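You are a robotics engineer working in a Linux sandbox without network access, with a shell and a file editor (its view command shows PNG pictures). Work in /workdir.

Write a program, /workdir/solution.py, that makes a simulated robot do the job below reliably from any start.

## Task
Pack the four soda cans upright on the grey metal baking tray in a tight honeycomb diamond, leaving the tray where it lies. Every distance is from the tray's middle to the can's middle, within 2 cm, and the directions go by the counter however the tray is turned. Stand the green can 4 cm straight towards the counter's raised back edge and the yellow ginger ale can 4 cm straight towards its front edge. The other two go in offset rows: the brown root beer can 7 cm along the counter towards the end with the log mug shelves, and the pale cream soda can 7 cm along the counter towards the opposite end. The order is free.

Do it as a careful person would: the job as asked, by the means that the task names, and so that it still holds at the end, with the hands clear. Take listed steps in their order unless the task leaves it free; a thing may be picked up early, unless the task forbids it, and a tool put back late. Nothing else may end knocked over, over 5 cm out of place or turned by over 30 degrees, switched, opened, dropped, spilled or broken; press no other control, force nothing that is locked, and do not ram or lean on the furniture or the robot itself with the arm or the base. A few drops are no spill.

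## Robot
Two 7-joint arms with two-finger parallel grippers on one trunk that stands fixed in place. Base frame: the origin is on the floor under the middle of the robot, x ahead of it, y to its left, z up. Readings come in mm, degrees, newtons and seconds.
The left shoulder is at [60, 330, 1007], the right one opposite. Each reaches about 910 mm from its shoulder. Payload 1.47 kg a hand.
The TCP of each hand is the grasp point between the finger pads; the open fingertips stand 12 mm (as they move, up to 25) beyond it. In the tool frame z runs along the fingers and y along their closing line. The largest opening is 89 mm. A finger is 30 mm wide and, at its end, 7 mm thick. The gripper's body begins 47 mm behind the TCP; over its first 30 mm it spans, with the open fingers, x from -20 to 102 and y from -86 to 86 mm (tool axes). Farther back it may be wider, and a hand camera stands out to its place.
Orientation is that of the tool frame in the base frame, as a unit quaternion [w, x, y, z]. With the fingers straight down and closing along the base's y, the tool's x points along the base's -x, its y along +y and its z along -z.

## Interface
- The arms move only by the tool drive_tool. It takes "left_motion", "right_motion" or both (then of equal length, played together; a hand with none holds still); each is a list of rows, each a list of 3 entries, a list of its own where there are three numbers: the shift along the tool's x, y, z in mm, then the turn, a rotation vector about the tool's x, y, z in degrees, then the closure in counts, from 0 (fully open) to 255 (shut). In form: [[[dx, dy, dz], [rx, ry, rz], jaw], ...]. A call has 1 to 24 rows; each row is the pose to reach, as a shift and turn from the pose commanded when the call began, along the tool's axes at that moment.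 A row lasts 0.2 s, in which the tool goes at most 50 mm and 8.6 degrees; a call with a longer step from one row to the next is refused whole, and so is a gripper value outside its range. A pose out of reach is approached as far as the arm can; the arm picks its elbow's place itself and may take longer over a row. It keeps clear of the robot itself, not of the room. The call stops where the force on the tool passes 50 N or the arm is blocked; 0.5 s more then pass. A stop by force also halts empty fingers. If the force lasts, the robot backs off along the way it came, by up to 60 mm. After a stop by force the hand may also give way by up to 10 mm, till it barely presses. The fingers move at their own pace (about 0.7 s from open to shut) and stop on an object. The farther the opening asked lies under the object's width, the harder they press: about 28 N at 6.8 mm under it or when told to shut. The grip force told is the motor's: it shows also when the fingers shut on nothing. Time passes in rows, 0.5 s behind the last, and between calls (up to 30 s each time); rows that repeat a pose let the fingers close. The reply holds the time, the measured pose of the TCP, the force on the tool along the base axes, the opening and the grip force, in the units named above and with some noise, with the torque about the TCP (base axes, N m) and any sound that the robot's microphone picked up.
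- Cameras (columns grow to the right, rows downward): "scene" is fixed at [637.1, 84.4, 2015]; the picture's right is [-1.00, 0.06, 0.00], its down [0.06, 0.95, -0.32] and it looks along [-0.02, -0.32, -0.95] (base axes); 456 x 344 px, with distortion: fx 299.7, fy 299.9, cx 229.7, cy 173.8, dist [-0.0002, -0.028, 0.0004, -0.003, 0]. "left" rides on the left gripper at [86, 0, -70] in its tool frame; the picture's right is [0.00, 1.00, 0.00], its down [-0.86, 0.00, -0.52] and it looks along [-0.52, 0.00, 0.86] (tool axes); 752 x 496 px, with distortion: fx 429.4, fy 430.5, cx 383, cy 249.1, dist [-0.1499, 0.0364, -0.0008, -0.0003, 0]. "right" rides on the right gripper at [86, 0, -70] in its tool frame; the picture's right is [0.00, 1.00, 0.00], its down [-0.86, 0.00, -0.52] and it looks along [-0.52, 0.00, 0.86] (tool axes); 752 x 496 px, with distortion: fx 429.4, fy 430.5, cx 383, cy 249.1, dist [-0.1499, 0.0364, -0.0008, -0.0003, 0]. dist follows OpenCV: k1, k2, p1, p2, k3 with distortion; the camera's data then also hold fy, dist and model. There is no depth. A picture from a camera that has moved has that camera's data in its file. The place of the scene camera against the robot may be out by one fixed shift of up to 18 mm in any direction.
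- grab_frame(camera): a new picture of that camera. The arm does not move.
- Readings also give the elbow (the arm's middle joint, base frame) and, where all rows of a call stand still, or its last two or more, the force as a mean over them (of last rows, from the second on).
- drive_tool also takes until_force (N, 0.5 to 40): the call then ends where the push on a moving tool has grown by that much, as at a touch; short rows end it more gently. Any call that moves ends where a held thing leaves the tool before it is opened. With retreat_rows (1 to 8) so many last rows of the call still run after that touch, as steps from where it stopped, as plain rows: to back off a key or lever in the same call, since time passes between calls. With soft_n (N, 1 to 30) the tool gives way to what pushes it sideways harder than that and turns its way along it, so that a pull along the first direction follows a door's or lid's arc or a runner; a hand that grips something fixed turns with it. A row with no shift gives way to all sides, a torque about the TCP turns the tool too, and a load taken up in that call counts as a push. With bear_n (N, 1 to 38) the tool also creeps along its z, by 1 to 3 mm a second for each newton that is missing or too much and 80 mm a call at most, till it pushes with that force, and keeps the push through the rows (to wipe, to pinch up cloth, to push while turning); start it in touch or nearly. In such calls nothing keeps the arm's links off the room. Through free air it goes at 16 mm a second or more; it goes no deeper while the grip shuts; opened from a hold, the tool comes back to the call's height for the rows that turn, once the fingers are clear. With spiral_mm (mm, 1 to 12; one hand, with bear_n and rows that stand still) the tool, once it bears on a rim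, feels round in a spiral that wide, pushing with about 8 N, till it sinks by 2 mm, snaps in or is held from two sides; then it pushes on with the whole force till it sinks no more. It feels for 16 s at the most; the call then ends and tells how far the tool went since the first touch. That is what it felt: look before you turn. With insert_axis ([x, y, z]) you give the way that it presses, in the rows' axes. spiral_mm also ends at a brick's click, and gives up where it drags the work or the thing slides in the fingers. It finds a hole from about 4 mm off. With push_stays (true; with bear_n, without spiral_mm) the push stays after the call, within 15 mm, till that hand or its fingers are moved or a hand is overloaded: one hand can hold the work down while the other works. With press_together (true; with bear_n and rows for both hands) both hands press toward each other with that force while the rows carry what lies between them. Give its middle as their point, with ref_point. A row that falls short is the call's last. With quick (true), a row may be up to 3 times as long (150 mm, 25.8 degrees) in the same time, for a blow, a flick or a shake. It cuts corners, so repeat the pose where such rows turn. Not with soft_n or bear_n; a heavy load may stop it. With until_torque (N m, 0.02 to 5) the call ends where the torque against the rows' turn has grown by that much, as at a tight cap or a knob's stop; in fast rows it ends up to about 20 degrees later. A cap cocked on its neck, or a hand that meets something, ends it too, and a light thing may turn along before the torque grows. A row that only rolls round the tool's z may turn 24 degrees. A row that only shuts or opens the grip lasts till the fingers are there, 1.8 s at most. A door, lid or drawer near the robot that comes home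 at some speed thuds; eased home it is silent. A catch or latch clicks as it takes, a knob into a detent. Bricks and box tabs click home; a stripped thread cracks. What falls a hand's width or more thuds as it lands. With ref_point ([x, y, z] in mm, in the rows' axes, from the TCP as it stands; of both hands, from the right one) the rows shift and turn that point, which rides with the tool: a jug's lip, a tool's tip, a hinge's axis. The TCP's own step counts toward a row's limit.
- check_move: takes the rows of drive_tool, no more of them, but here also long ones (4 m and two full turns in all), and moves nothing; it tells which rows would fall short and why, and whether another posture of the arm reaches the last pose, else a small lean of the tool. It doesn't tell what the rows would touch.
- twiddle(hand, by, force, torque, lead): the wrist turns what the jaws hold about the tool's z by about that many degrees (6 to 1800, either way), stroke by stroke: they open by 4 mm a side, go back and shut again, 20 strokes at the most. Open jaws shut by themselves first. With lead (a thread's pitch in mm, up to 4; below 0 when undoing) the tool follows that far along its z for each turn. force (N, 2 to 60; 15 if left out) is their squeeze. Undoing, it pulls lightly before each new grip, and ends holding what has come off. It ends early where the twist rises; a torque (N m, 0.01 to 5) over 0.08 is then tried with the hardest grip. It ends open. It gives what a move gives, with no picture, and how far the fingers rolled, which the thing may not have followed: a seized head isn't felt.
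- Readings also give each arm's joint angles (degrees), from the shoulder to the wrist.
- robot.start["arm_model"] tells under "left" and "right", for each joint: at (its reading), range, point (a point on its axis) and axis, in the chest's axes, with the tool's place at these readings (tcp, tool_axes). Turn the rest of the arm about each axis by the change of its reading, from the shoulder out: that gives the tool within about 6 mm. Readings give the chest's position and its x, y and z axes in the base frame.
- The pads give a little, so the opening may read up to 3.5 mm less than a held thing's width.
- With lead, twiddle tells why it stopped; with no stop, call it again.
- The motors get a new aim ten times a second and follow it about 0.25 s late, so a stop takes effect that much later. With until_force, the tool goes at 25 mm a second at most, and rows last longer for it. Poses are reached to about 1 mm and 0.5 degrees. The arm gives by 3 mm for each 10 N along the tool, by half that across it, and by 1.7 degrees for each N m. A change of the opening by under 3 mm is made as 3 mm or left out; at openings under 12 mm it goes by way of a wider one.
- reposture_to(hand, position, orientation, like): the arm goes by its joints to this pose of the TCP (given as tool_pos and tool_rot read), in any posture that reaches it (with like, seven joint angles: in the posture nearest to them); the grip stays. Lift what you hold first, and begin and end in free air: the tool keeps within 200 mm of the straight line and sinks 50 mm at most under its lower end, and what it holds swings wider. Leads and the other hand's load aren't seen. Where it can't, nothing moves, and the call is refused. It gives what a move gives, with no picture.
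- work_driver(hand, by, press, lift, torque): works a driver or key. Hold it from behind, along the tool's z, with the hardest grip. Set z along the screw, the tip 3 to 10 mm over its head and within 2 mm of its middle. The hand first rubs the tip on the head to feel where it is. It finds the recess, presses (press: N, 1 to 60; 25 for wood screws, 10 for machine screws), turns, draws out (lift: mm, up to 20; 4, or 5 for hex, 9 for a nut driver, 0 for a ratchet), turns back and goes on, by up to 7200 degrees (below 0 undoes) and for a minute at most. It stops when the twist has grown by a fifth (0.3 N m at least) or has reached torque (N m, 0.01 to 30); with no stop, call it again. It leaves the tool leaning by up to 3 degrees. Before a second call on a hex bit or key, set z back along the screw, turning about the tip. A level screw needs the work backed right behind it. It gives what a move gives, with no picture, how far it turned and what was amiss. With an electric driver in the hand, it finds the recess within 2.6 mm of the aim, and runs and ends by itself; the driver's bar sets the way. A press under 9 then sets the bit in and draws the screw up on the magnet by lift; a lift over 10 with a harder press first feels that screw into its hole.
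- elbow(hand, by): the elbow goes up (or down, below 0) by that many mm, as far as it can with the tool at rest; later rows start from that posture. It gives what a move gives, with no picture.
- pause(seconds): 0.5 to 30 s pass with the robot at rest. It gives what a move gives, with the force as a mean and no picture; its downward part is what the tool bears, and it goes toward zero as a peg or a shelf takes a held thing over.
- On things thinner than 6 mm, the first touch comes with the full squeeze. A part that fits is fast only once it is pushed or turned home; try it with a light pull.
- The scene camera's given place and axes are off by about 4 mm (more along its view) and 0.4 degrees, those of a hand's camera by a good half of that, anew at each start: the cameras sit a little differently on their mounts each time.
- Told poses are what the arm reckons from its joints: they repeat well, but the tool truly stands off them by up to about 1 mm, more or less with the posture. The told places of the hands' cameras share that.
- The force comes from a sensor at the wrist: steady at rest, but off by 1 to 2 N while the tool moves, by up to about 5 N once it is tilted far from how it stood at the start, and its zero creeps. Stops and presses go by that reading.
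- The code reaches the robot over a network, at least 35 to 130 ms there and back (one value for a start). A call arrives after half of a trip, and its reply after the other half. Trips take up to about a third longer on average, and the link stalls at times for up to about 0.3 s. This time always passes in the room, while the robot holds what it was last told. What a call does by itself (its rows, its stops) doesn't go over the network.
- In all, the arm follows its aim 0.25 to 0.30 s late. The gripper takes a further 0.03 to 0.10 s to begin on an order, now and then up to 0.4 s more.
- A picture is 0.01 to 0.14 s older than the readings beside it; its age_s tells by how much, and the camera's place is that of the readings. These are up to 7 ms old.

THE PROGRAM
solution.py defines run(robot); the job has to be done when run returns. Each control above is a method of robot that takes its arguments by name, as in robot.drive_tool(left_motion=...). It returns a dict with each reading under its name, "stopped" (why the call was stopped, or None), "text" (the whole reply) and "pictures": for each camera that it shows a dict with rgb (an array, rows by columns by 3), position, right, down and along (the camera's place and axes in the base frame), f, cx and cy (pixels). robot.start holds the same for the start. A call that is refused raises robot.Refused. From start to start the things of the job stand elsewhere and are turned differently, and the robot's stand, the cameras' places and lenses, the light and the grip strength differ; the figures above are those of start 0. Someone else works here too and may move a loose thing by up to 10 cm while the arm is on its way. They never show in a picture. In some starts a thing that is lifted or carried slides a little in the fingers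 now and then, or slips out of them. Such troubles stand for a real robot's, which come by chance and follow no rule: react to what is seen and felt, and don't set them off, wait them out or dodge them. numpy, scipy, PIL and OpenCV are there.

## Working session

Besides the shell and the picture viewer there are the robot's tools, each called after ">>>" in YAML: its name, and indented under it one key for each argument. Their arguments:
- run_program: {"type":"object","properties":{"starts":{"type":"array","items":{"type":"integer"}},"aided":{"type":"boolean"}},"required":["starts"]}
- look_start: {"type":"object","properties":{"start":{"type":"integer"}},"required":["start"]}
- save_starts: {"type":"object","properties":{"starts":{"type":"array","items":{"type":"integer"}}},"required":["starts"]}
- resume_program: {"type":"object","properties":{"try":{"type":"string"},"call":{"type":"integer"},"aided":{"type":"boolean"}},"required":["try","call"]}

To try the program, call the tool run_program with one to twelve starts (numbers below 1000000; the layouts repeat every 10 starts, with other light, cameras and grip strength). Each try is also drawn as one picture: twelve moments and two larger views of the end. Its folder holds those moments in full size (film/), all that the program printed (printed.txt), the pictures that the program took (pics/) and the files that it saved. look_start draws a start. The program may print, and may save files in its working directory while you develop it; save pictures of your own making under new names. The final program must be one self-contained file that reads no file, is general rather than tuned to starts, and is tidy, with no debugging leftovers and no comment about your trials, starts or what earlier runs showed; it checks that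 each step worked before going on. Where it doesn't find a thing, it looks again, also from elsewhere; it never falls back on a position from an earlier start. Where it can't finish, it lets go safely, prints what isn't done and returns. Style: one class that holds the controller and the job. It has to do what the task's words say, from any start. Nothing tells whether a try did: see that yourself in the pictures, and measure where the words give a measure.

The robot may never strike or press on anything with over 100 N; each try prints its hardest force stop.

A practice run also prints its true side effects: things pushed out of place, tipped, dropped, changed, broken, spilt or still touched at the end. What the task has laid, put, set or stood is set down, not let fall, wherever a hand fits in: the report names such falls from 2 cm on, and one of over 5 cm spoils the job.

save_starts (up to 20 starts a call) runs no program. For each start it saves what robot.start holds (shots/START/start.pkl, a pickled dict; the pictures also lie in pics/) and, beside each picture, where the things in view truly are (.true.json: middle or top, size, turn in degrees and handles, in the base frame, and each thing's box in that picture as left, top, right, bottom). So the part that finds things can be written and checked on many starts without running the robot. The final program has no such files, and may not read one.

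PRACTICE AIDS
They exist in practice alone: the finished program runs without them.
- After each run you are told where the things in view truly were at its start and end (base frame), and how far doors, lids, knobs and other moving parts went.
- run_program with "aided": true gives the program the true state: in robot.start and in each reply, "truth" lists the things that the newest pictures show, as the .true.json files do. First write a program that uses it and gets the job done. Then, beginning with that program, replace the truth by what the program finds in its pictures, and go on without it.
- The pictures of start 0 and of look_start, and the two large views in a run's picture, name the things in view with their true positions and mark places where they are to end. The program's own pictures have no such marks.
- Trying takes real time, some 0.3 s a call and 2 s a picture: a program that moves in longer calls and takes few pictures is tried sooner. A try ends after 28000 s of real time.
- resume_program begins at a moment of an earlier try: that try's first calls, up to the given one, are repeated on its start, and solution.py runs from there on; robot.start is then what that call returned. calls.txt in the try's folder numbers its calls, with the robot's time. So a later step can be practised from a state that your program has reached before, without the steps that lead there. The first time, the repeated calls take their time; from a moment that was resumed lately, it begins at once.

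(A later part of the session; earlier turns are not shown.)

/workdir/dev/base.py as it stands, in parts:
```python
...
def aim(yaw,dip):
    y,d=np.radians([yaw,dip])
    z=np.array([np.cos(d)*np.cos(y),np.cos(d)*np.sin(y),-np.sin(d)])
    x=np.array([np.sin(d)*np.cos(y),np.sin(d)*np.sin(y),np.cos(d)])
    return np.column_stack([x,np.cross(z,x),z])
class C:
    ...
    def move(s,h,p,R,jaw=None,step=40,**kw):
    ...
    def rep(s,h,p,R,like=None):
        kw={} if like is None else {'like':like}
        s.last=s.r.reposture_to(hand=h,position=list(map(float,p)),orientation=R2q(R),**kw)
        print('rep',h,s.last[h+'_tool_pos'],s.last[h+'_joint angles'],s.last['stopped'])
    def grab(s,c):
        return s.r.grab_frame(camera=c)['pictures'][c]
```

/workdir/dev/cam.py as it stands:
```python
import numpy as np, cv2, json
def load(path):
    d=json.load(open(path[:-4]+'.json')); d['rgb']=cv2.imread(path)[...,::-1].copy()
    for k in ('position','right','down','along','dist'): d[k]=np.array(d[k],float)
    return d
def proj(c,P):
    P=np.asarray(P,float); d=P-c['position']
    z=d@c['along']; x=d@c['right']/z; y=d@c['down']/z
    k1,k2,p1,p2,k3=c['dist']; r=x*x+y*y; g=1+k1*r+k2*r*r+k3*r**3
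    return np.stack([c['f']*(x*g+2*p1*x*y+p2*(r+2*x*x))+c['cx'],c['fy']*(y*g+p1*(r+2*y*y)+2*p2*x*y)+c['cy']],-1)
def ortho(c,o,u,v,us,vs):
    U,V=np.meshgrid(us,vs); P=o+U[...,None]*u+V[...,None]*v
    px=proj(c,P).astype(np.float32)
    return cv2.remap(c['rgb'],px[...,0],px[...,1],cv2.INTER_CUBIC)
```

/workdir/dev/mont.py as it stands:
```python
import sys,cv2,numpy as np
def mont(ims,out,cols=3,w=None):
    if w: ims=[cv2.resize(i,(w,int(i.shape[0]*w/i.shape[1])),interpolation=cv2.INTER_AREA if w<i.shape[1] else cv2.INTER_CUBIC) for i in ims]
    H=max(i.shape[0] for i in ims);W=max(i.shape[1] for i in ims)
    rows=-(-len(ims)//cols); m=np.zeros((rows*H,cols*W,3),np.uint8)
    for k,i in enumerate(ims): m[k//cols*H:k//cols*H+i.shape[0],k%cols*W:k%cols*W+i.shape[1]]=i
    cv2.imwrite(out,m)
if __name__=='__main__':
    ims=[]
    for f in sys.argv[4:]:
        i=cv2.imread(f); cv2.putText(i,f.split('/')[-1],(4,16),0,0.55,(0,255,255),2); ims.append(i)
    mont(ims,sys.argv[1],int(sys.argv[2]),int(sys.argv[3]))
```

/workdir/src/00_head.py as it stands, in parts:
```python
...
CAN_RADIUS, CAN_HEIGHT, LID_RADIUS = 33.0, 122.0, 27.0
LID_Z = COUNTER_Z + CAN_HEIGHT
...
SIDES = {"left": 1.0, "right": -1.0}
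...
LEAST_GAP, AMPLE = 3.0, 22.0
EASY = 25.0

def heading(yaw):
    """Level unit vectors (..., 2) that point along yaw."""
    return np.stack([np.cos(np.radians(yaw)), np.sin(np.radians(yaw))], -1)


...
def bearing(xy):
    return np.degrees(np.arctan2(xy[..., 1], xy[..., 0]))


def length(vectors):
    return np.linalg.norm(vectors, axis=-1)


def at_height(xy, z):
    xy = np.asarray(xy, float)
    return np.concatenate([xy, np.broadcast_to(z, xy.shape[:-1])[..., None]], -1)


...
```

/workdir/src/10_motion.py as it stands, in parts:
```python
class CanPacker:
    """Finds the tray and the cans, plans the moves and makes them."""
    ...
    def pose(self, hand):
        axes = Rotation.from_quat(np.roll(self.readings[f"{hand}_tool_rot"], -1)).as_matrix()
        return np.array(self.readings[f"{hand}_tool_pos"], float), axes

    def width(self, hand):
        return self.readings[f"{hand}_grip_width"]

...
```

```bash
cd /workdir; grep -H -E "moved|tipped|END|carry False|lift False|down False|hover False|Trace" runs/*/printed.txt | cut -c1-330 | sed 's/printed.txt//; s/array//g'
```

```text
runs/004_start1/:Traceback (most recent call last):
runs/008_start0/:END {'green': ([0., 1.]), 'root beer': ([-1.,  1.]), 'cream soda': ([0., 1.]), 'ginger ale': ([0., 0.])} 131.8
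runs/009_start1/:END {'green': ([1., 0.]), 'root beer': ([1., 0.]), 'cream soda': ([0., 1.]), 'ginger ale': ([0., 0.])} 120.8
runs/009_start10/:END {'green': ([0., 0.]), 'root beer': ([ 1., -1.]), 'cream soda': ([0., 0.]), 'ginger ale': ([1., 0.])} 120.4
runs/009_start11/:END {'green': ([1., 0.]), 'root beer': ([1., 0.]), 'cream soda': ([0., 0.]), 'ginger ale': ([-1.,  0.])} 121.0
runs/009_start12/:   moved green [830. -11.] {'name': 'soda can', 'centre': [868.0, -56.0, 975.0], 'size': [66.0, 66.0, 122.0], 'yaw': -55.0, 'tilt': 0, 'foot_top_z': [914.0, 1036.0]}
runs/009_start12/:   moved root beer [785.  65.] {'name': 'soda can', 'centre': [819.0, 17.0, 975.0], 'size': [66.0, 66.0, 122.0], 'yaw': 25.0, 'tilt': 0, 'foot_top_z': [914.0, 1036.0]}
runs/009_start12/:   moved root beer [819.  17.] {'name': 'soda can', 'centre': [1047.0, -202.0, 975.0], 'size': [66.0, 66.0, 122.0], 'yaw': -39.0, 'tilt': 0, 'foot_top_z': [914.0, 1036.0]}
runs/009_start12/:   moved green [868. -56.] {'name': 'soda can', 'centre': [980.0, -145.0, 975.0], 'size': [66.0, 66.0, 122.0], 'yaw': 40.0, 'tilt': 0, 'foot_top_z': [914.0, 1036.0]}
runs/009_start12/:Traceback (most recent call last):
runs/009_start2/:END {'green': ([1., 0.]), 'root beer': ([0., 0.]), 'cream soda': ([0., 1.]), 'ginger ale': ([1., 0.])} 123.9
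runs/009_start3/:END {'green': ([1., 0.]), 'root beer': ([0., 0.]), 'cream soda': ([0., 0.]), 'ginger ale': ([1., 0.])} 122.7
runs/009_start4/:END {'green': ([0., 0.]), 'root beer': ([0., 0.]), 'cream soda': ([1., 2.]), 'ginger ale': ([ 0., -1.])} 117.3
runs/009_start5/:END {'green': ([0., 0.]), 'root beer': ([1., 0.]), 'cream soda': ([2., 0.]), 'ginger ale': ([1., 0.])} 117.2
runs/009_start6/:   moved green [808.625 -42.   ] {'name': 'soda can', 'centre': [824.0, -49.0, 976.0], 'size': [66.0, 66.0, 122.0], 'yaw': 12.0, 'tilt': 3, 'foot_top_z': [913.0, 1039.0]}
runs/009_start6/:  carry False None 53.2 [-3.0, 0.8, 6.3] (976.0, 3) [824. -49.] [808.625 -42.    -24.5  ] [27.3, 43.3, -1.3, 66.4, -2.2, 19.5, 4.3] 46.9
runs/009_start6/:   moved green [824. -49.] {'name': 'soda can', 'centre': [841.0, -57.0, 975.0], 'size': [66.0, 66.0, 122.0], 'yaw': 14.0, 'tilt': 0, 'foot_top_z': [914.0, 1036.0]}
runs/009_start6/:   moved green [856.  28.] {'name': 'soda can', 'centre': [865.0, -19.0, 975.0], 'size': [66.0, 66.0, 122.0], 'yaw': 26.0, 'tilt': 0, 'foot_top_z': [914.0, 1036.0]}
runs/009_start6/:   moved root beer [812. 101.] {'name': 'soda can', 'centre': [810.0, 47.0, 975.0], 'size': [66.0, 66.0, 122.0], 'yaw': 42.0, 'tilt': 0, 'foot_top_z': [914.0, 1036.0]}
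runs/009_start6/:   moved cream soda [813. -45.] {'name': 'soda can', 'centre': [834.0, -98.0, 975.0], 'size': [66.0, 66.0, 122.0], 'yaw': -113.0, 'tilt': 0, 'foot_top_z': [914.0, 1036.0]}
runs/009_start6/:   moved green [865. -19.] {'name': 'soda can', 'centre': [875.0, -80.0, 975.0], 'size': [66.0, 66.0, 122.0], 'yaw': 40.0, 'tilt': 0, 'foot_top_z': [914.0, 1036.0]}
runs/009_start6/:   moved root beer [810.  47.] {'name': 'soda can', 'centre': [808.0, -29.0, 976.0], 'size': [66.0, 66.0, 122.0], 'yaw': 55.0, 'tilt': 2, 'foot_top_z': [914.0, 1038.0]}
runs/009_start6/:   moved cream soda [834. -98.] {'name': 'soda can', 'centre': [863.0, -164.0, 975.0], 'size': [66.0, 66.0, 122.0], 'yaw': -100.0, 'tilt': 0, 'foot_top_z': [914.0, 1036.0]}
runs/009_start6/:END {'green': ([0., 1.]), 'root beer': ([-46., 166.]), 'cream soda': ([  49., -166.]), 'ginger ale': ([-35., 121.])} 240.4
runs/009_start7/:END {'green': ([1., 0.]), 'root beer': ([0., 1.]), 'cream soda': ([0., 0.]), 'ginger ale': ([0., 1.])} 118.8
runs/009_start8/:  down False stopped in row 11 (right hand): the force on the tool changed by as much as was asked; the commanded pose now lies on the row's line, as far along as the tool got [ 0.5 -0.2  9.6] 17.1
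runs/009_start8/:END {'green': ([0., 0.]), 'root beer': ([2., 0.]), 'cream soda': ([1., 1.]), 'ginger ale': ([ 1., -1.])} 122.0
runs/009_start9/:END {'green': ([-1.,  0.]), 'root beer': ([0., 0.]), 'cream soda': ([0., 0.]), 'ginger ale': ([9., 5.])} 112.5
```

```bash
cd /workdir; cut -c1-150 runs/009_start6/printed.txt | grep -v -E "hover|open|down True|set F" | sed -n '3,62p' | grep -v "moved" | cut -c1-118; echo; sed -n 3,9p runs/009_start8/printed.txt | cut -c1-100;  grep -h -E "lift|carry" runs/009_start{7,11,12}/printed.txt | grep -o "(9[0-9.]*, [0-9]*)\|(100[0-3].0, [0-9]*)" | tr '\n' ' '
```

```text
green right (55, 32) [ 720. -259.   -8.] [788. -92.  16.]
  grip 65.2 19.6 [0.1, 0.2, 0.0]
  lift True None 65.2 [0.0, 0.1, -3.5] (1006.0, 0) [ 719. -259.] 19.0
  carry True None 65.2 [0.0, 0.3, -3.5] (1005.0, 0) [ 750. -189.] [ 750.375 -190.      10.5  ] [-7.0, 21.1, 21.5, 94.4
  carry True None 65.2 [-0.2, 0.1, -3.4] (1005.0, 0) [787. -91.] [788. -92.  16.] [4.3, 34.8, 20.2, 73.7, -19.6, 39.1,
  left True [788. -92.] [788. -92.] (975.0, 0) 29.8
green left (40, 32) [788. -92. -32.] [855.  28. -24.]
  grip 66.0 20.1 [-0.5, -0.2, 0.2]
  lift True None 66.0 [-0.2, -0.4, -3.6] (1010.0, 0) [788. -91.] 44.9
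  carry False None 53.2 [-3.0, 0.8, 6.3] (976.0, 3) [824. -49.] [808.625 -42.    -24.5  ] [27.3, 43.3, -1.3, 66.4, -2.
time: 46.9
left_tool_pos: [800.3, -38.1, 1044.0]
left_tool_rot: [0.094, 0.883, -0.19, 0.419]
left_contact_force: [-3.0, 0.8, 6.3]
left_torque: [-0.02, -0.06, 0.04]
left_grip_width: 53.2
left_grasp_force: 17.0
left_joint angles: [27.3, 43.3, -1.3, 66.4, -2.2, 19.5, 4.3]
left_elbow: [272.8, 221.1, 1184.1]
right_tool_pos: [450.1, -339.7, 1341.2]
right_tool_rot: [-0.144, 0.838, 0.278, 0.447]
right_contact_force: [-0.1, 0.1, 0.0]
right_torque: [-0.06, -0.09, -0.05]
right_grip_width: 88.8
right_grasp_force: 0.1
right_joint angles: [-5.8, -34.7, -11.1, 108.7, 38.0, 70.6, -55.1]
right_elbow: [-64.9, -326.9, 1277.1]
left joints allow a turn about the tool's z of: [200.0, -200.0]
chest position: [-0.2, 0.0, 1007.0]
chest axes: [[1.0, 0.0, 0.0002], [0.0, 1.0, 0.0], [-0.0002, 0.0, 1.0]]
green left (35, 32) [841. -57. -24.] [855.  28. -24.]
  grip 66.0 19.9 [-0.4, -0.2, 0.1]
  lift True None 66.0 [-0.4, -0.1, -3.9] (1009.0, 1) [841. -57.] 67.1
  carry True None 66.0 [-0.2, -0.4, -3.8] (1009.0, 0) [840. -28.] [841.     -28.0625 -24.    ] [25.4, 49.3, -1.2, 60.6
  carry True None 66.0 [-0.5, -0.5, -3.4] (1009.0, 1) [856.  27.] [855.  28. -24.] [17.1, 47.1, 5.6, 64.5, 1.3, 13.5, 
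  left True [856.  28.] [855.  28.] (975.0, 0) 77.0
root beer left (45, 32) [ 607. -247.  -48.] [812. 102. -24.]
  grip 66.0 20.3 [0.2, -1.0, -0.2]
  lift True None 66.0 [-0.2, -0.3, -3.9] (1006.0, 0) [ 608. -247.] 92.8
  carry True None 66.0 [-0.3, -0.2, -3.8] (1006.0, 0) [672. -80.] [671.125 -80.    -32.5  ] [13.2, 25.2, 23.3, 94.6, -
  carry True None 66.0 [-0.3, -0.1, -3.7] (1005.0, 0) [813. 103.] [812. 102. -24.] [-4.0, 36.3, 26.5, 79.7, -17.8, 22.
  left True [812. 101.] [812. 102.] (975.0, 0) 105.8
cream soda right (40, 32) [607. 306.  48.] [812. -46.  24.]
  grip 66.0 19.6 [0.1, 0.3, 0.5]
  lift True None 66.0 [0.0, 0.1, -3.6] (1006.0, 0) [607. 307.] 121.4
  carry True None 66.0 [-0.1, 0.3, -3.4] (1007.0, 0) [649. 137.] [649.25 136.    39.5 ] [9.9, 29.6, 31.5, 93.6, -40.7,
  carry True None 66.0 [0.2, 0.3, -3.3] (1006.0, 0) [812. -46.] [812. -46.  24.] [-2.9, 40.7, 31.1, 77.1, -35.7, 18.7,
  left True [813. -45.] [812. -46.] (975.0, 0) 135.1
ginger ale left (45, 32) [720. 301.   0.] [769.  28.   0.]
  grip 66.0 20.2 [0.0, -0.5, 0.0]
  lift True None 66.0 [0.0, -0.2, -3.7] (984.0, 0) [720. 300.] 149.2
  carry True None 66.5 [0.1, 3.7, 1.3] (989.0, 11) [707. 174.] [713. 168.   0.] [-26.1, 16.4, 44.2, 106.9, -56.4, 24.8

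green right (40, 21) [ 720. -242.    0.] [844.  54.  24.]
  hover True [-17.8, 3.4, 24.7, 117.3, -31.8, 11.4, 34.6] 13.2
  down False stopped in row 11 (right hand): the force on the tool changed by as much as was asked; 
  grip 66.0 28.2 [-0.6, 1.8, 0.8]
  lift True None 66.0 [-0.7, 0.9, -3.1] (994.0, 0) [ 720. -242.] 20.1
  carry True None 66.0 [-0.9, 0.6, -3.5] (995.0, 0) [ 746. -101.] [ 746.875 -100.      16.5  ] [-6.4
  carry True None 66.0 [-0.7, 0.5, -3.5] (997.0, 0) [844.  54.] [844.  54.  24.] [17.1, 61.1, 26.4, 
(1003.0, 0) (1002.0, 0) (1001.0, 0) (1003.0, 0) (998.0, 1) (1003.0, 1) (1001.0, 1) (1003.0, 0) (981.0, 2) (984.0, 14) (983.0, 12) 
```

```bash
cd /workdir; cat > dev/data.py <<'EOF'
import pickle,glob,cv2,numpy as np
def load(f):
    d=pickle.load(open(f,'rb')); d['pic']['rgb']=cv2.imdecode(d['pic']['rgb'],1); d['file']=f; return d
def files(pat,runs='00[89]_*'): return sorted(glob.glob(f'/workdir/runs/{runs}/d*_{pat}.pkl'))
EOF
python3 - <<'EOF'
import sys; sys.path.insert(0,'dev')
from data import *; from mont import mont
fs=files('*','009_start12')
print([f.split('/')[-1][1:-4] for f in fs[-12:]])
ims=[]
for f in fs[-22:-13][:0]+[x for x in fs[-22:] if 'scene' not in x][3:][:1]+fs[-13:-3][:0]: pass
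sel=[x for x in fs if 'scene' not in x][-20:]
for f in [sel[k] for k in (0,2,3,4,6,7,8,13,14)]:
    d=load(f); im=np.ascontiguousarray(d['pic']['rgb'][...,::-1]); cv2.putText(im,f.split('/')[-1],(4,22),0,.8,(0,255,255),2); ims.append(im)
mont(ims,'pics/a.png',3,560)
EOF
```

```text
['023_survey_left', '024_survey_right', '025_hover_right', '026_around_right', '027_held_right', '028_held_right', '029_held_right', '030_idle_left', '031_left_right', '032_survey_scene', '033_survey_left', '034_survey_right']
```

View /workdir/pics/a.png

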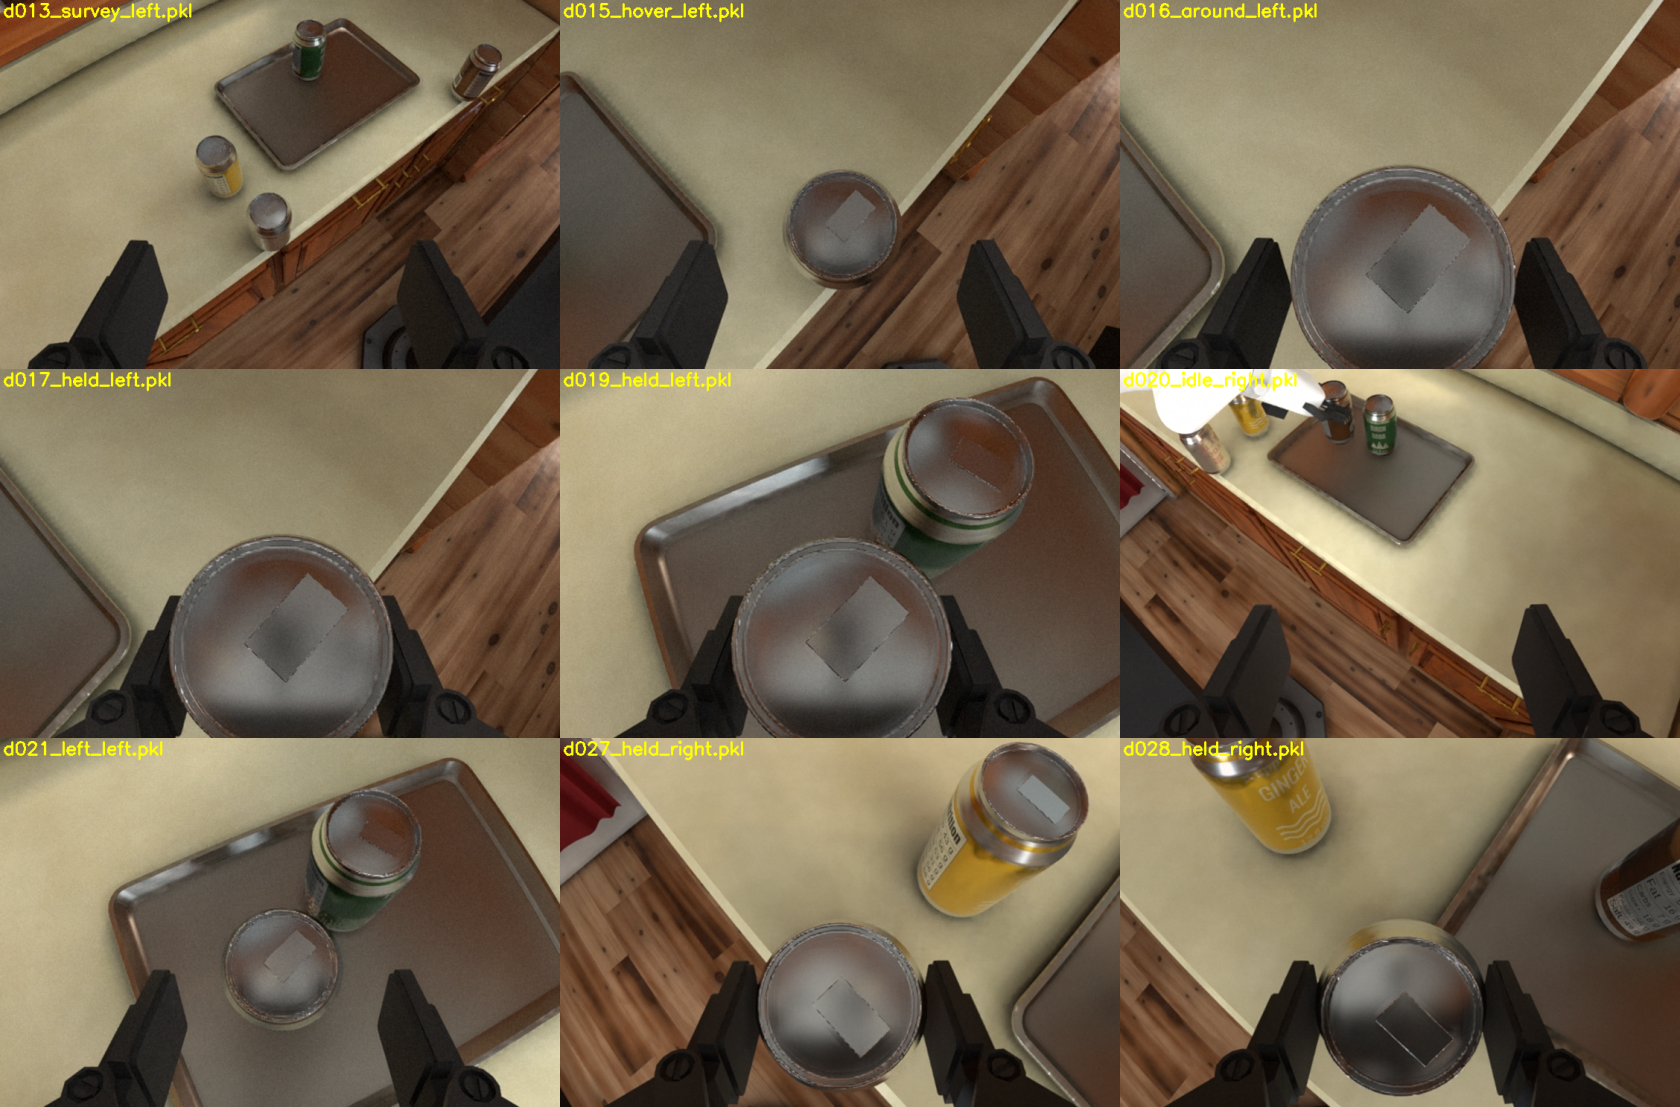

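```bash
cd /workdir; python3 - <<'EOF'
import sys; sys.path.insert(0,'dev')
from data import *; from mont import mont
ims=[]
for f in files('*','009_start8')[4:7]:
    d=load(f); r=d['readings']; print(f[-22:],{k[6:]:v for k,v in r.items() if k.startswith('right')},r['stopped'],d['cans']['root beer'],d['z'])
    ims.append(d['pic']['rgb'][...,::-1])
mont(ims[:2],'pics/a.png',2,450)
EOF
sed -n 8,12p runs/009_start8/calls.txt; sed -n 8,12p runs/009_start4/calls.txt
```

```text
8/d005_hover_right.pkl {'tool_pos': [689.8, -242.2, 1079.4], 'tool_rot': [-0.001, 0.906, 0.001, 0.423], 'contact_force': [-0.5, 0.8, 0.7], 'torque': [-0.09, 0.04, -0.09], 'grip_width': 88.8, 'grasp_force': 0.1, 'joint angles': [-17.8, 3.4, 24.7, 117.3, -31.8, 11.4, 34.6], 'elbow': [129.0, -328.9, 1297.1], "joints allow a turn about the tool's z of": [140.0, -210.0]} None [ 590. -232.] {'green': (971.0, 0), 'ginger ale': (971.0, 0), 'root beer': (971.0, 0), 'cream soda': (971.0, 0)}
/d006_around_right.pkl {'tool_pos': [712.5, -242.2, 1020.6], 'tool_rot': [-0.001, 0.908, 0.002, 0.419], 'contact_force': [-1.1, 0.3, 2.0], 'torque': [-0.05, 0.13, -0.04], 'grip_width': 85.9, 'grasp_force': 0.1, 'joint angles': [-11.6, 12.5, 16.7, 113.9, -51.2, 7.3, 51.2], 'elbow': [172.9, -338.0, 1282.1], "joints allow a turn about the tool's z of": [220.0, -240.0]} stopped in row 11 (right hand): the force on the tool changed by as much as was asked; the commanded pose now lies on the row's line, as far along as the tool got [ 590. -232.] {'green': (971.0, 0), 'ginger ale': (971.0, 0), 'root beer': (971.0, 0), 'cream soda': (971.0, 0)}
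t8/d007_held_right.pkl {'tool_pos': [712.5, -242.0, 1044.9], 'tool_rot': [0.0, 0.907, -0.002, 0.422], 'contact_force': [-0.7, 0.9, -3.1], 'torque': [-0.09, 0.02, -0.11], 'grip_width': 66.0, 'grasp_force': 27.8, 'joint angles': [-13.2, 10.4, 19.3, 113.4, -45.4, 9.6, 46.3], 'elbow': [163.0, -336.0, 1286.0], "joints allow a turn about the tool's z of": [210.0, -230.0]} None [ 590. -232.] {'green': (994.0, 0), 'ginger ale': (971.0, 0), 'root beer': (971.0, 0), 'cream soda': (971.0, 0)}
8 13.3 s grab_frame
9 17.1 s drive_tool
10 17.2 s grab_frame
11 18.6 s drive_tool
12 20.1 s drive_tool
8 11.5 s grab_frame
9 15.8 s drive_tool
10 15.8 s grab_frame
11 17.2 s drive_tool
12 18.8 s drive_tool
```

View /workdir/pics/a.png

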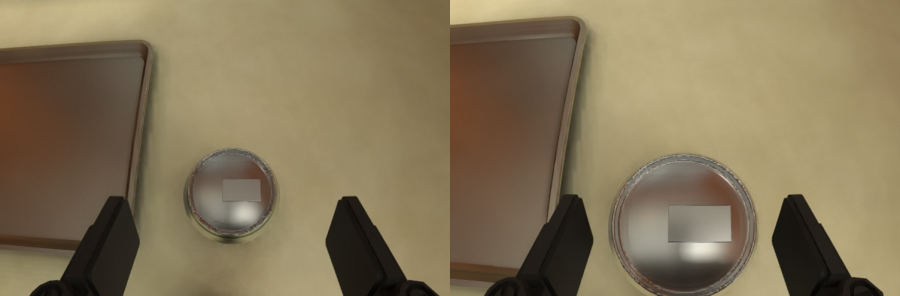

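```bash
cd /workdir; cat dev/base.py > solution.py; cat >> solution.py <<'EOF'
import builtins,json
def run(robot):
    c=C(robot); pr=builtins.print; builtins.print=lambda *a,**k:None
    c.rep('left',[450,250,1300],aim(0,70),like=[0,-25,0,110,0,70,0])
    c.rep('right',[450,-330,1250],aim(0,70),like=[0,-25,0,110,0,70,0])
    c.move('left',[480,250,1450],aim(-20,45))
    out=[]
    c.move('right',[700,-60,1130],aim(35,5))
    c.move('left',[540,-50,1440],aim(-50,45))
    for roll in (0,90,180):
        c.move('right',[700,-60,1130],aim(35,5)@Rot.from_euler('z',roll,degrees=True).as_matrix())
        c.grab('left'); out.append((c.last['right_tool_pos'],c.last['right_tool_rot']))
    json.dump(out,open('poses.json','w'))
EOF
```

```text
(no output)
```

>>> run_program:
  starts: [1]
  aided: true

```text
start 1: the program ran to its end; ended at 22 s after 11 calls; force stops 0; side effects: none; picture: runs/010_start1/film.png
truly, at the start (base frame, mm): soda can middle [720.0, -183.0, 971.0], turned 0.0 degrees; baking sheet top [871.0, 119.0, 914.0], turned 90.0 degrees; soda can middle [720.0, 377.0, 971.0], turned 0.0 degrees; soda can middle [598.0, -209.0, 971.0], turned 8.0 degrees; soda can middle [613.0, 381.0, 971.0], turned -84.0 degrees
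truly, at the end (base frame, mm): soda can middle [720.0, -183.0, 971.0], turned 0.0 degrees; baking sheet top [871.0, 119.0, 914.0], turned 90.0 degrees; soda can middle [720.0, 377.0, 971.0], turned 0.0 degrees; soda can middle [598.0, -209.0, 971.0], turned 8.0 degrees; soda can middle [613.0, 381.0, 971.0], turned -84.0 degrees; baking tray middle [871.0, 119.0, 919.0], turned 90.0 degrees; sideboard left drawer middle [717.0, -42.0, 742.0], slid to 0.0 (shut 0.0, open 384.0)
truly, parts that move: sideboard left drawer slides from 0 (shut) to 384 (open) mm: 0 at the start, 0 to 0 on the way, 0 at the end
```

```bash
cd /workdir; python3 - <<'EOF'
import sys; sys.path.insert(0,'dev')
from cam import *; from base import *; from mont import mont
import glob
fs=sorted(glob.glob('runs/010_start1/pics/*left.png'))[1:]
ims=[]
for f,(p,q),ax in zip(fs,json.load(open('runs/010_start1/poses.json')),(1,0,1)):
    c=load(f);R=q2R(q)
    S=2;us=np.arange(-120,120,1/S);vs=np.arange(30,-330,-1/S)
    im=ortho(c,np.array(p),R[:,ax],R[:,2],us,vs)
    im=np.ascontiguousarray((255*(im/255.)**0.8).astype(np.uint8)[...,::-1])
    for u in range(-120,121,40): cv2.line(im,((u+120)*S,0),((u+120)*S,999),(0,255,0),1); cv2.putText(im,str(u),((u+120)*S,12),0,.4,(0,0,255))
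    for v in range(-320,31,40): cv2.line(im,(0,(30-v)*S),(999,(30-v)*S),(0,255,0),1); cv2.putText(im,str(v),(0,(30-v)*S),0,.4,(0,0,255))
    ims.append(im); print((R.T@(c['position']-p)).round())
mont(ims,'pics/a.png',3)
EOF
```

```text
[ 411. -152. -132.]
[-150. -412. -131.]
[-410.  153. -133.]
```

View /workdir/pics/a.png

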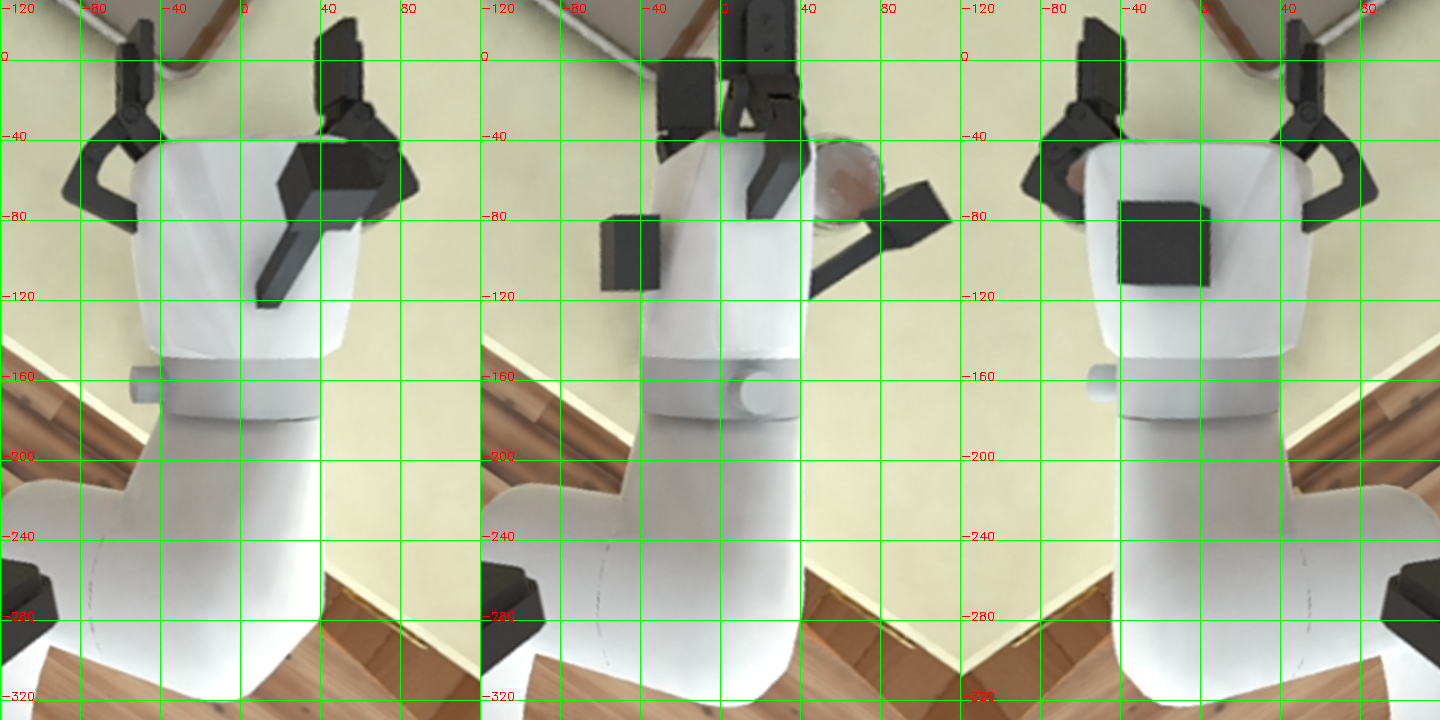

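```bash
cd /workdir; for r in 008_start0 009_start{2,3,4,5,7,9,10}; do echo $r $(grep -E "^green|down|grip" runs/$r/printed.txt | head -3 | cut -c1-70 | tr '\n' ' '); done
python3 - <<'EOF'
import sys; sys.path.insert(0,'dev')
from data import *
for f in [files('around_*',r)[0] for r in ('008_start0','009_start2','009_start3','009_start4','009_start10')]:
    d=load(f); r=d['readings']; print(f[-30:],r['right_tool_pos'],r['right_contact_force'],r['right_torque'],d['cans']['root beer'],d['z']['root beer'])
EOF
```

```text
008_start0 green right (50, 32) [ 720. -408. 0.] [ 862. -131. 16.] down True None [ 0. -0.4 4.5] 18.1 grip 66.1 28.4 [-0.6, 1.0, 5.1]
009_start2 green right (50, 32) [ 701. -272. 0.] [829. -10. 24.] down True None [0. 0.6 4.1] 15.8 grip 65.1 27.7 [1.0, -3.4, 9.5]
009_start3 green right (55, 32) [ 720. -456. 0.] [ 838. -195. 8.] down True None [-0.2 -0.8 0.3] 15.9 grip 66.1 27.5 [0.4, 0.5, -0.2]
009_start4 green right (50, 32) [ 720. -245. 0.] [805. 23. 24.] down True None [0.7 0.1 2.6] 15.8 grip 66.0 24.0 [0.2, -0.6, 3.1]
009_start5 green right (50, 32) [ 720. -255. 0.] [806. 26. 24.] down True None [-0.1 -0.7 4.4] 14.1 grip 66.0 27.4 [4.4, 0.6, 6.4]
009_start7 green right (50, 32) [ 720. -459. 8.] [ 773. -175. 8.] down True None [-0.8 0.4 2.3] 14.6 grip 65.2 27.7 [1.2, -0.1, 3.2]
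009_start9 green right (50, 32) [ 720. -497. -8.] [ 805. -223. 8.] down True None [0.6 0.2 2.7] 16.6 grip 65.3 28.3 [2.4, -0.7, 3.5]
009_start10 green right (50, 32) [ 720. -408. 0.] [ 862. -131. 16.] down True None [ 0.4 -0.5 3.7] 16.2 grip 65.9 27.4 [0.2, 0.4, 4.7]
8_start0/d006_around_right.pkl [712.0, -408.4, 1004.5] [-0.4, 0.7, 5.5] [-0.06, 0.48, -0.02] [ 599. -410.] (971.0, 0)
9_start2/d006_around_right.pkl [693.0, -271.4, 1004.1] [0.9, -3.4, 9.3] [0.41, 1.02, 0.22] [ 579. -270.] (971.0, 0)
9_start3/d006_around_right.pkl [711.8, -456.8, 1000.3] [0.3, 0.1, -0.4] [-0.01, 0.01, 0.0] [ 600. -469.] (971.0, 0)
9_start4/d006_around_right.pkl [712.7, -244.9, 1002.6] [1.4, -0.7, 3.0] [0.11, 0.35, 0.06] [ 590. -235.] (971.0, 0)
_start10/d006_around_right.pkl [712.4, -408.5, 1003.7] [-0.4, 0.2, 5.0] [0.01, 0.47, -0.04] [ 599. -410.] (971.0, 0)
```

```bash
cd /workdir; python3 - <<'EOF'
import sys; sys.path.insert(0,'dev')
from data import *; from mont import mont; from cam import *
import random; random.seed(1)
ims=[]
for pat,n in (('survey_left',8),('survey_right',8),('hover_*',4),('held_*',4)):
    for f in random.sample(files(pat),n):
        d=load(f); c=d['pic']
        names=list(d['cans'])
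        nm=random.choice(names) if 'survey' in pat else min(names,key=lambda k:np.linalg.norm(d['cans'][k]-c['position'][:2]))
        o=np.array([*d['cans'][nm],d['z'][nm][0]+61]); us=np.arange(-50,50,.5)
        im=np.ascontiguousarray(ortho(c,o,np.array([0,-1.,0]),np.array([-1.,0,0]),us,us)[...,::-1])
        for a in range(0,360,30): cv2.circle(im,(int(100+56*np.cos(np.radians(a))),int(100+56*np.sin(np.radians(a)))),1,(0,0,255),-1)
        ims.append(im)
mont(ims,'pics/a.png',8)
EOF
```

```text
Traceback (most recent call last):
  File "<stdin>", line 7, in <module>
  File "/workdir/dev/cam.py", line 3, in load
    d=json.load(open(path[:-4]+'.json')); d['rgb']=cv2.imread(path)[...,::-1].copy()
                ~~~~^^^^^^^^^^^^^^^^^^^
FileNotFoundError: [Errno 2] No such file or directory: '/workdir/runs/009_start11/d023_survey_left.json'
```

View /workdir/pics/a.png

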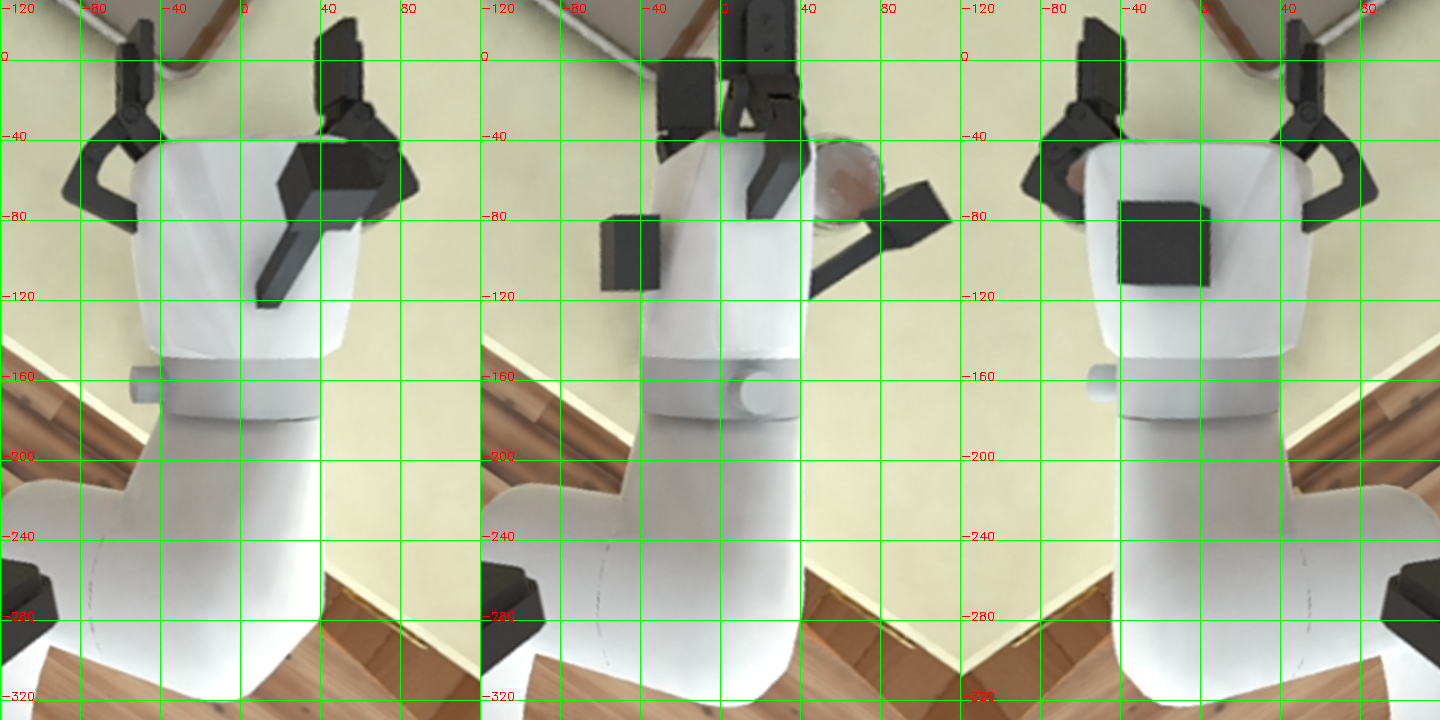

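```bash
cd /workdir; python3 - <<'EOF'
import sys; sys.path.insert(0,'dev')
from cam import *; from data import *; from mont import mont
import random; random.seed(1)
ims=[]
for pat,n in (('survey_left',8),('survey_right',8),('hover_*',4),('held_*',4)):
    for f in random.sample(files(pat),n):
        d=load(f); c=d['pic']
        names=list(d['cans'])
        nm=random.choice(names) if 'survey' in pat else min(names,key=lambda k:np.linalg.norm(d['cans'][k]-c['position'][:2]))
        o=np.array([*d['cans'][nm],d['z'][nm][0]+61]); us=np.arange(-50,50,.5)
        im=np.ascontiguousarray(ortho(c,o,np.array([0,-1.,0]),np.array([-1.,0,0]),us,us)[...,::-1])
        for a in range(0,360,30): cv2.circle(im,(int(100+56*np.cos(np.radians(a))),int(100+56*np.sin(np.radians(a)))),1,(0,0,255),-1)
        ims.append(im)
mont(ims,'pics/b.png',8)
EOF
```

```text
(no output)
```

View /workdir/pics/b.png

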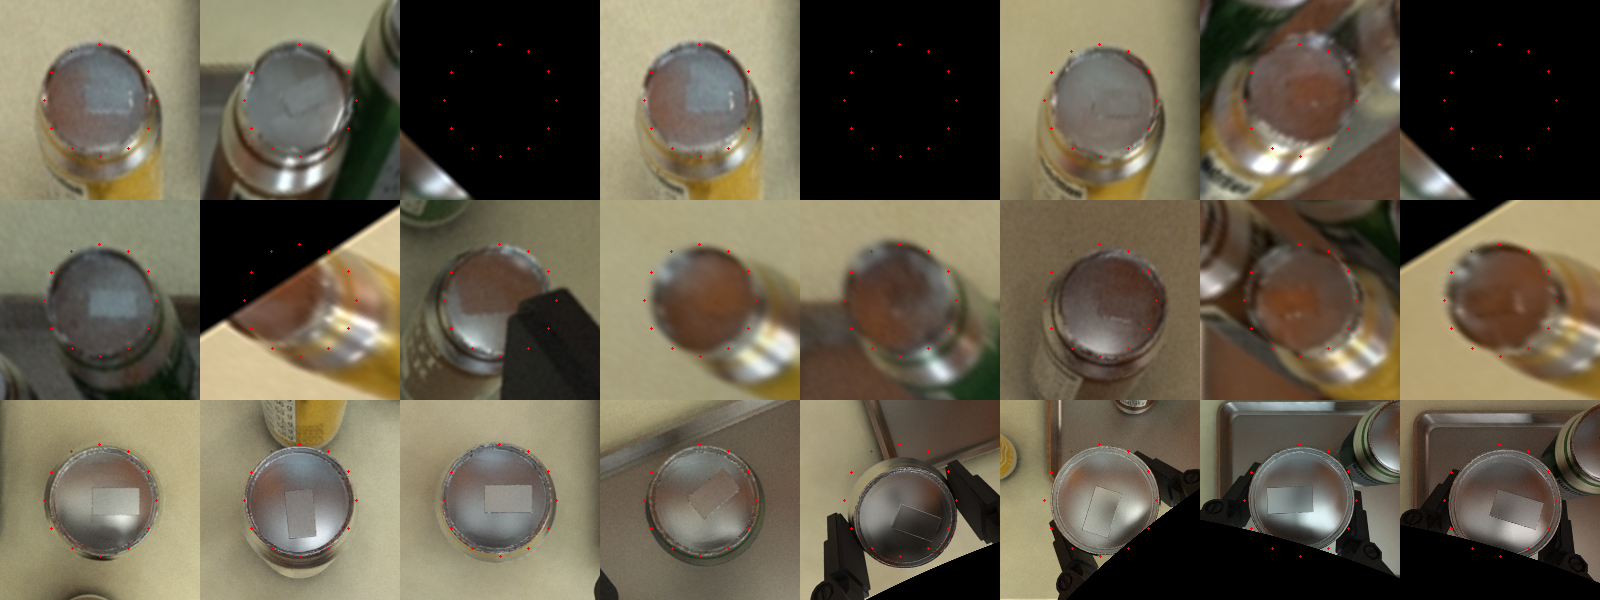

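```bash
cd /workdir; cat > src/20_sight.py <<'EOF'
    # ------------------------------------------------------------------- sight

    def look(self, camera):
        picture = self.robot.grab_frame(camera=camera)["pictures"][camera]
        return self.prepare(picture, camera)

    def prepare(self, picture, camera):
        """A view: the picture's log colours, its lens, and where no finger hides it."""
        view = SimpleNamespace(
            eye=np.array(picture["position"], float),
            axes=np.array([picture[key] for key in ("right", "down", "along")], float),
            focal=np.array([picture["f"], picture.get("fy", picture["f"])]),
            centre=np.array([picture["cx"], picture["cy"]]),
            dist=picture.get("dist", np.zeros(5)),
            colour=cv2.GaussianBlur(np.log(np.float32(picture["rgb"]) + 20), (0, 0), 0.6))
        view.clear = np.ones(view.colour.shape[:2], np.float32)
        if camera in SIDES:
            tcp, axes = self.pose(camera)
            half = self.width(camera) / 2
            for side in (-1, 1):
                finger = product((-19, 19), (side * (half - 3), side * (half + 17)), (-32, 24))
                outline = self.pixels(view, tcp + np.array(list(finger)) @ axes.T)
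                cv2.fillConvexPoly(view.clear, cv2.convexHull(np.int32(outline)), 0)
        return view

    @staticmethod
    def pixels(view, points):
        local = (points - view.eye) @ view.axes.T
        flat = local[..., :2] / np.maximum(local[..., 2:], 1.0)
        x, y = np.moveaxis(flat / np.maximum(length(flat) / 2, 1)[..., None], -1, 0)
        k1, k2, p1, p2, k3 = view.dist
        r2 = x * x + y * y
        scale = 1 + r2 * (k1 + r2 * (k2 + r2 * k3))
        bent = np.stack([x * scale + 2 * p1 * x * y + p2 * (r2 + 2 * x * x),
                         y * scale + 2 * p2 * x * y + p1 * (r2 + 2 * y * y)], -1)
        return bent * view.focal + view.centre

    def sample(self, view, points):
        """The colours at a grid of points, and which of them the view shows."""
        where = np.float32(self.pixels(view, points))
        colours = cv2.remap(view.colour, where, None, cv2.INTER_LINEAR,
                            borderMode=cv2.BORDER_REPLICATE)
        return colours, cv2.remap(view.clear, where, None, cv2.INTER_LINEAR) > 0.99

    @staticmethod
    def patch(middle, half, cell):
        """A level grid of points round middle."""
        nx, ny = np.broadcast_to(np.int32(np.divide(half, cell)), 2)
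        return middle + cell * np.moveaxis(np.mgrid[-nx:nx + 1, -ny:ny + 1], 0, -1)

    def lid_map(self, view, grid, z):
        """For each grid point: how well a lid's rim shows round it, and how much is in view."""
        colours, shown = self.sample(view, at_height(grid, z))
        colours = cv2.GaussianBlur(2 * colours - colours.mean(-1, keepdims=True), (0, 0), 0.8)
        dx, dy = np.gradient(colours, axis=(0, 1))
        xx, yy, xy = (dx * dx).mean(-1), (dy * dy).mean(-1), (dx * dy).mean(-1)
        weight = shown / (xx + yy + FAINT_EDGE ** 2)
        cell = grid[1, 0, 0] - grid[0, 0, 0]
        around = self.patch(np.zeros(2), LID_RADIUS + 4 * cell, cell)
        ring = np.exp(-0.5 * ((length(around) - LID_RADIUS + 0.7) / max(0.6 * cell, 0.8)) ** 2)
        ring /= ring.sum()
        across = heading(2 * bearing(around))

        def spread(image, kernel):
            return cv2.filter2D(np.float32(image), -1, kernel, borderType=cv2.BORDER_CONSTANT)

        score = (spread((xx - yy) * weight, ring * across[..., 0])
                 + spread(2 * xy * weight, ring * across[..., 1]))
        return score, spread(shown, ring)

EOF
sed -i 's/^EASY = 25.0/EASY = 25.0\nFAINT_EDGE = 0.03/' src/00_head.py
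cat > dev/off.py <<'EOF'
import sys; sys.path.insert(0,'/workdir/dev')
from data import *
from mont import mont
exec(''.join(open(f'/workdir/src/{n}').read() for n in ('00_head.py','10_motion.py','20_sight.py','30_plan.py')))
def mk(d):
    p=CanPacker.__new__(CanPacker); p.readings=d['readings']; p.counter=SimpleNamespace(yaw=0.,front=500.)
    p.tray=SimpleNamespace(xy=d['tray'][0],yaw=d['tray'][1]); p.cans={}
    return p,p.prepare(d['pic'],d['cam'])
def good(f): return not any(s in f for s in ('009_start6/','009_start12/')) or int(f.split('/')[-1][1:4])<(16 if 'start6' in f else 27)
EOF
cat > dev/t1.py <<'EOF'
from off import *
for pat,cell,half in (('survey_[lr]*',2.,(330,650)),('hover_*',1.,160),('left_*',1.,160)):
  T=[];F=[];E=[];bad=[]
  for f in filter(good,files(pat)):
    d=load(f); p,v=mk(d)
    g=p.patch(np.array([800.,0]) if cell>1 else v.eye[:2],half,cell)
    s,sh=p.lid_map(v,g,LID_Z+2)
    far=np.ones(s.shape,bool)
    for n,xy in d['cans'].items():
        r=length(g-xy); far&=r>45
        if r.min()<3 and sh.flat[r.argmin()]>.9:
            k=np.argmax(np.where(r<45,s,-1)); T.append(s.flat[k]); E.append(r.flat[k])
            if E[-1]>9: bad.append((f[-40:],n,round(E[-1])))
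    F.append(s[far].max())
    if F[-1]>.45: bad.append((f[-40:],g[far][s[far].argmax()].tolist(),round(float(F[-1]),2)))
  print(pat,len(T),'true',np.percentile(T,[0,1,5,50]).round(2),'false',np.percentile(F,[50,95,100]).round(2),'err',np.percentile(E,[50,95,100]).round(1)); print(len(bad),bad[:6])
EOF
cd dev; time python3 t1.py
```

```text
survey_[lr]* 397 true [0.34 0.41 0.47 0.7 ] false [0.5  0.59 0.61] err [ 4.1 13.  29.7]
132 [('dir/runs/008_start0/d003_survey_left.pkl', 'root beer', 10), ('dir/runs/008_start0/d003_survey_left.pkl', [666.0, 190.0], 0.54), ('ir/runs/008_start0/d004_survey_right.pkl', [664.0, 48.0], 0.53), ('dir/runs/008_start0/d013_survey_left.pkl', 'root beer', 10), ('dir/runs/008_start0/d013_survey_left.pkl', [666.0, 190.0], 0.54), ('ir/runs/008_start0/d014_survey_right.pkl', [662.0, 46.0], 0.5)]
hover_* 54 true [0.66 0.67 0.68 0.74] false [0.29 0.35 0.39] err [2.  4.3 6.6]
0 []
left_* 103 true [0.54 0.54 0.57 0.67] false [0.29 0.33 0.34] err [2.8 5.  6.2]
0 []
real	0m22.196s
user	0m21.389s
sys	0m1.372s
```

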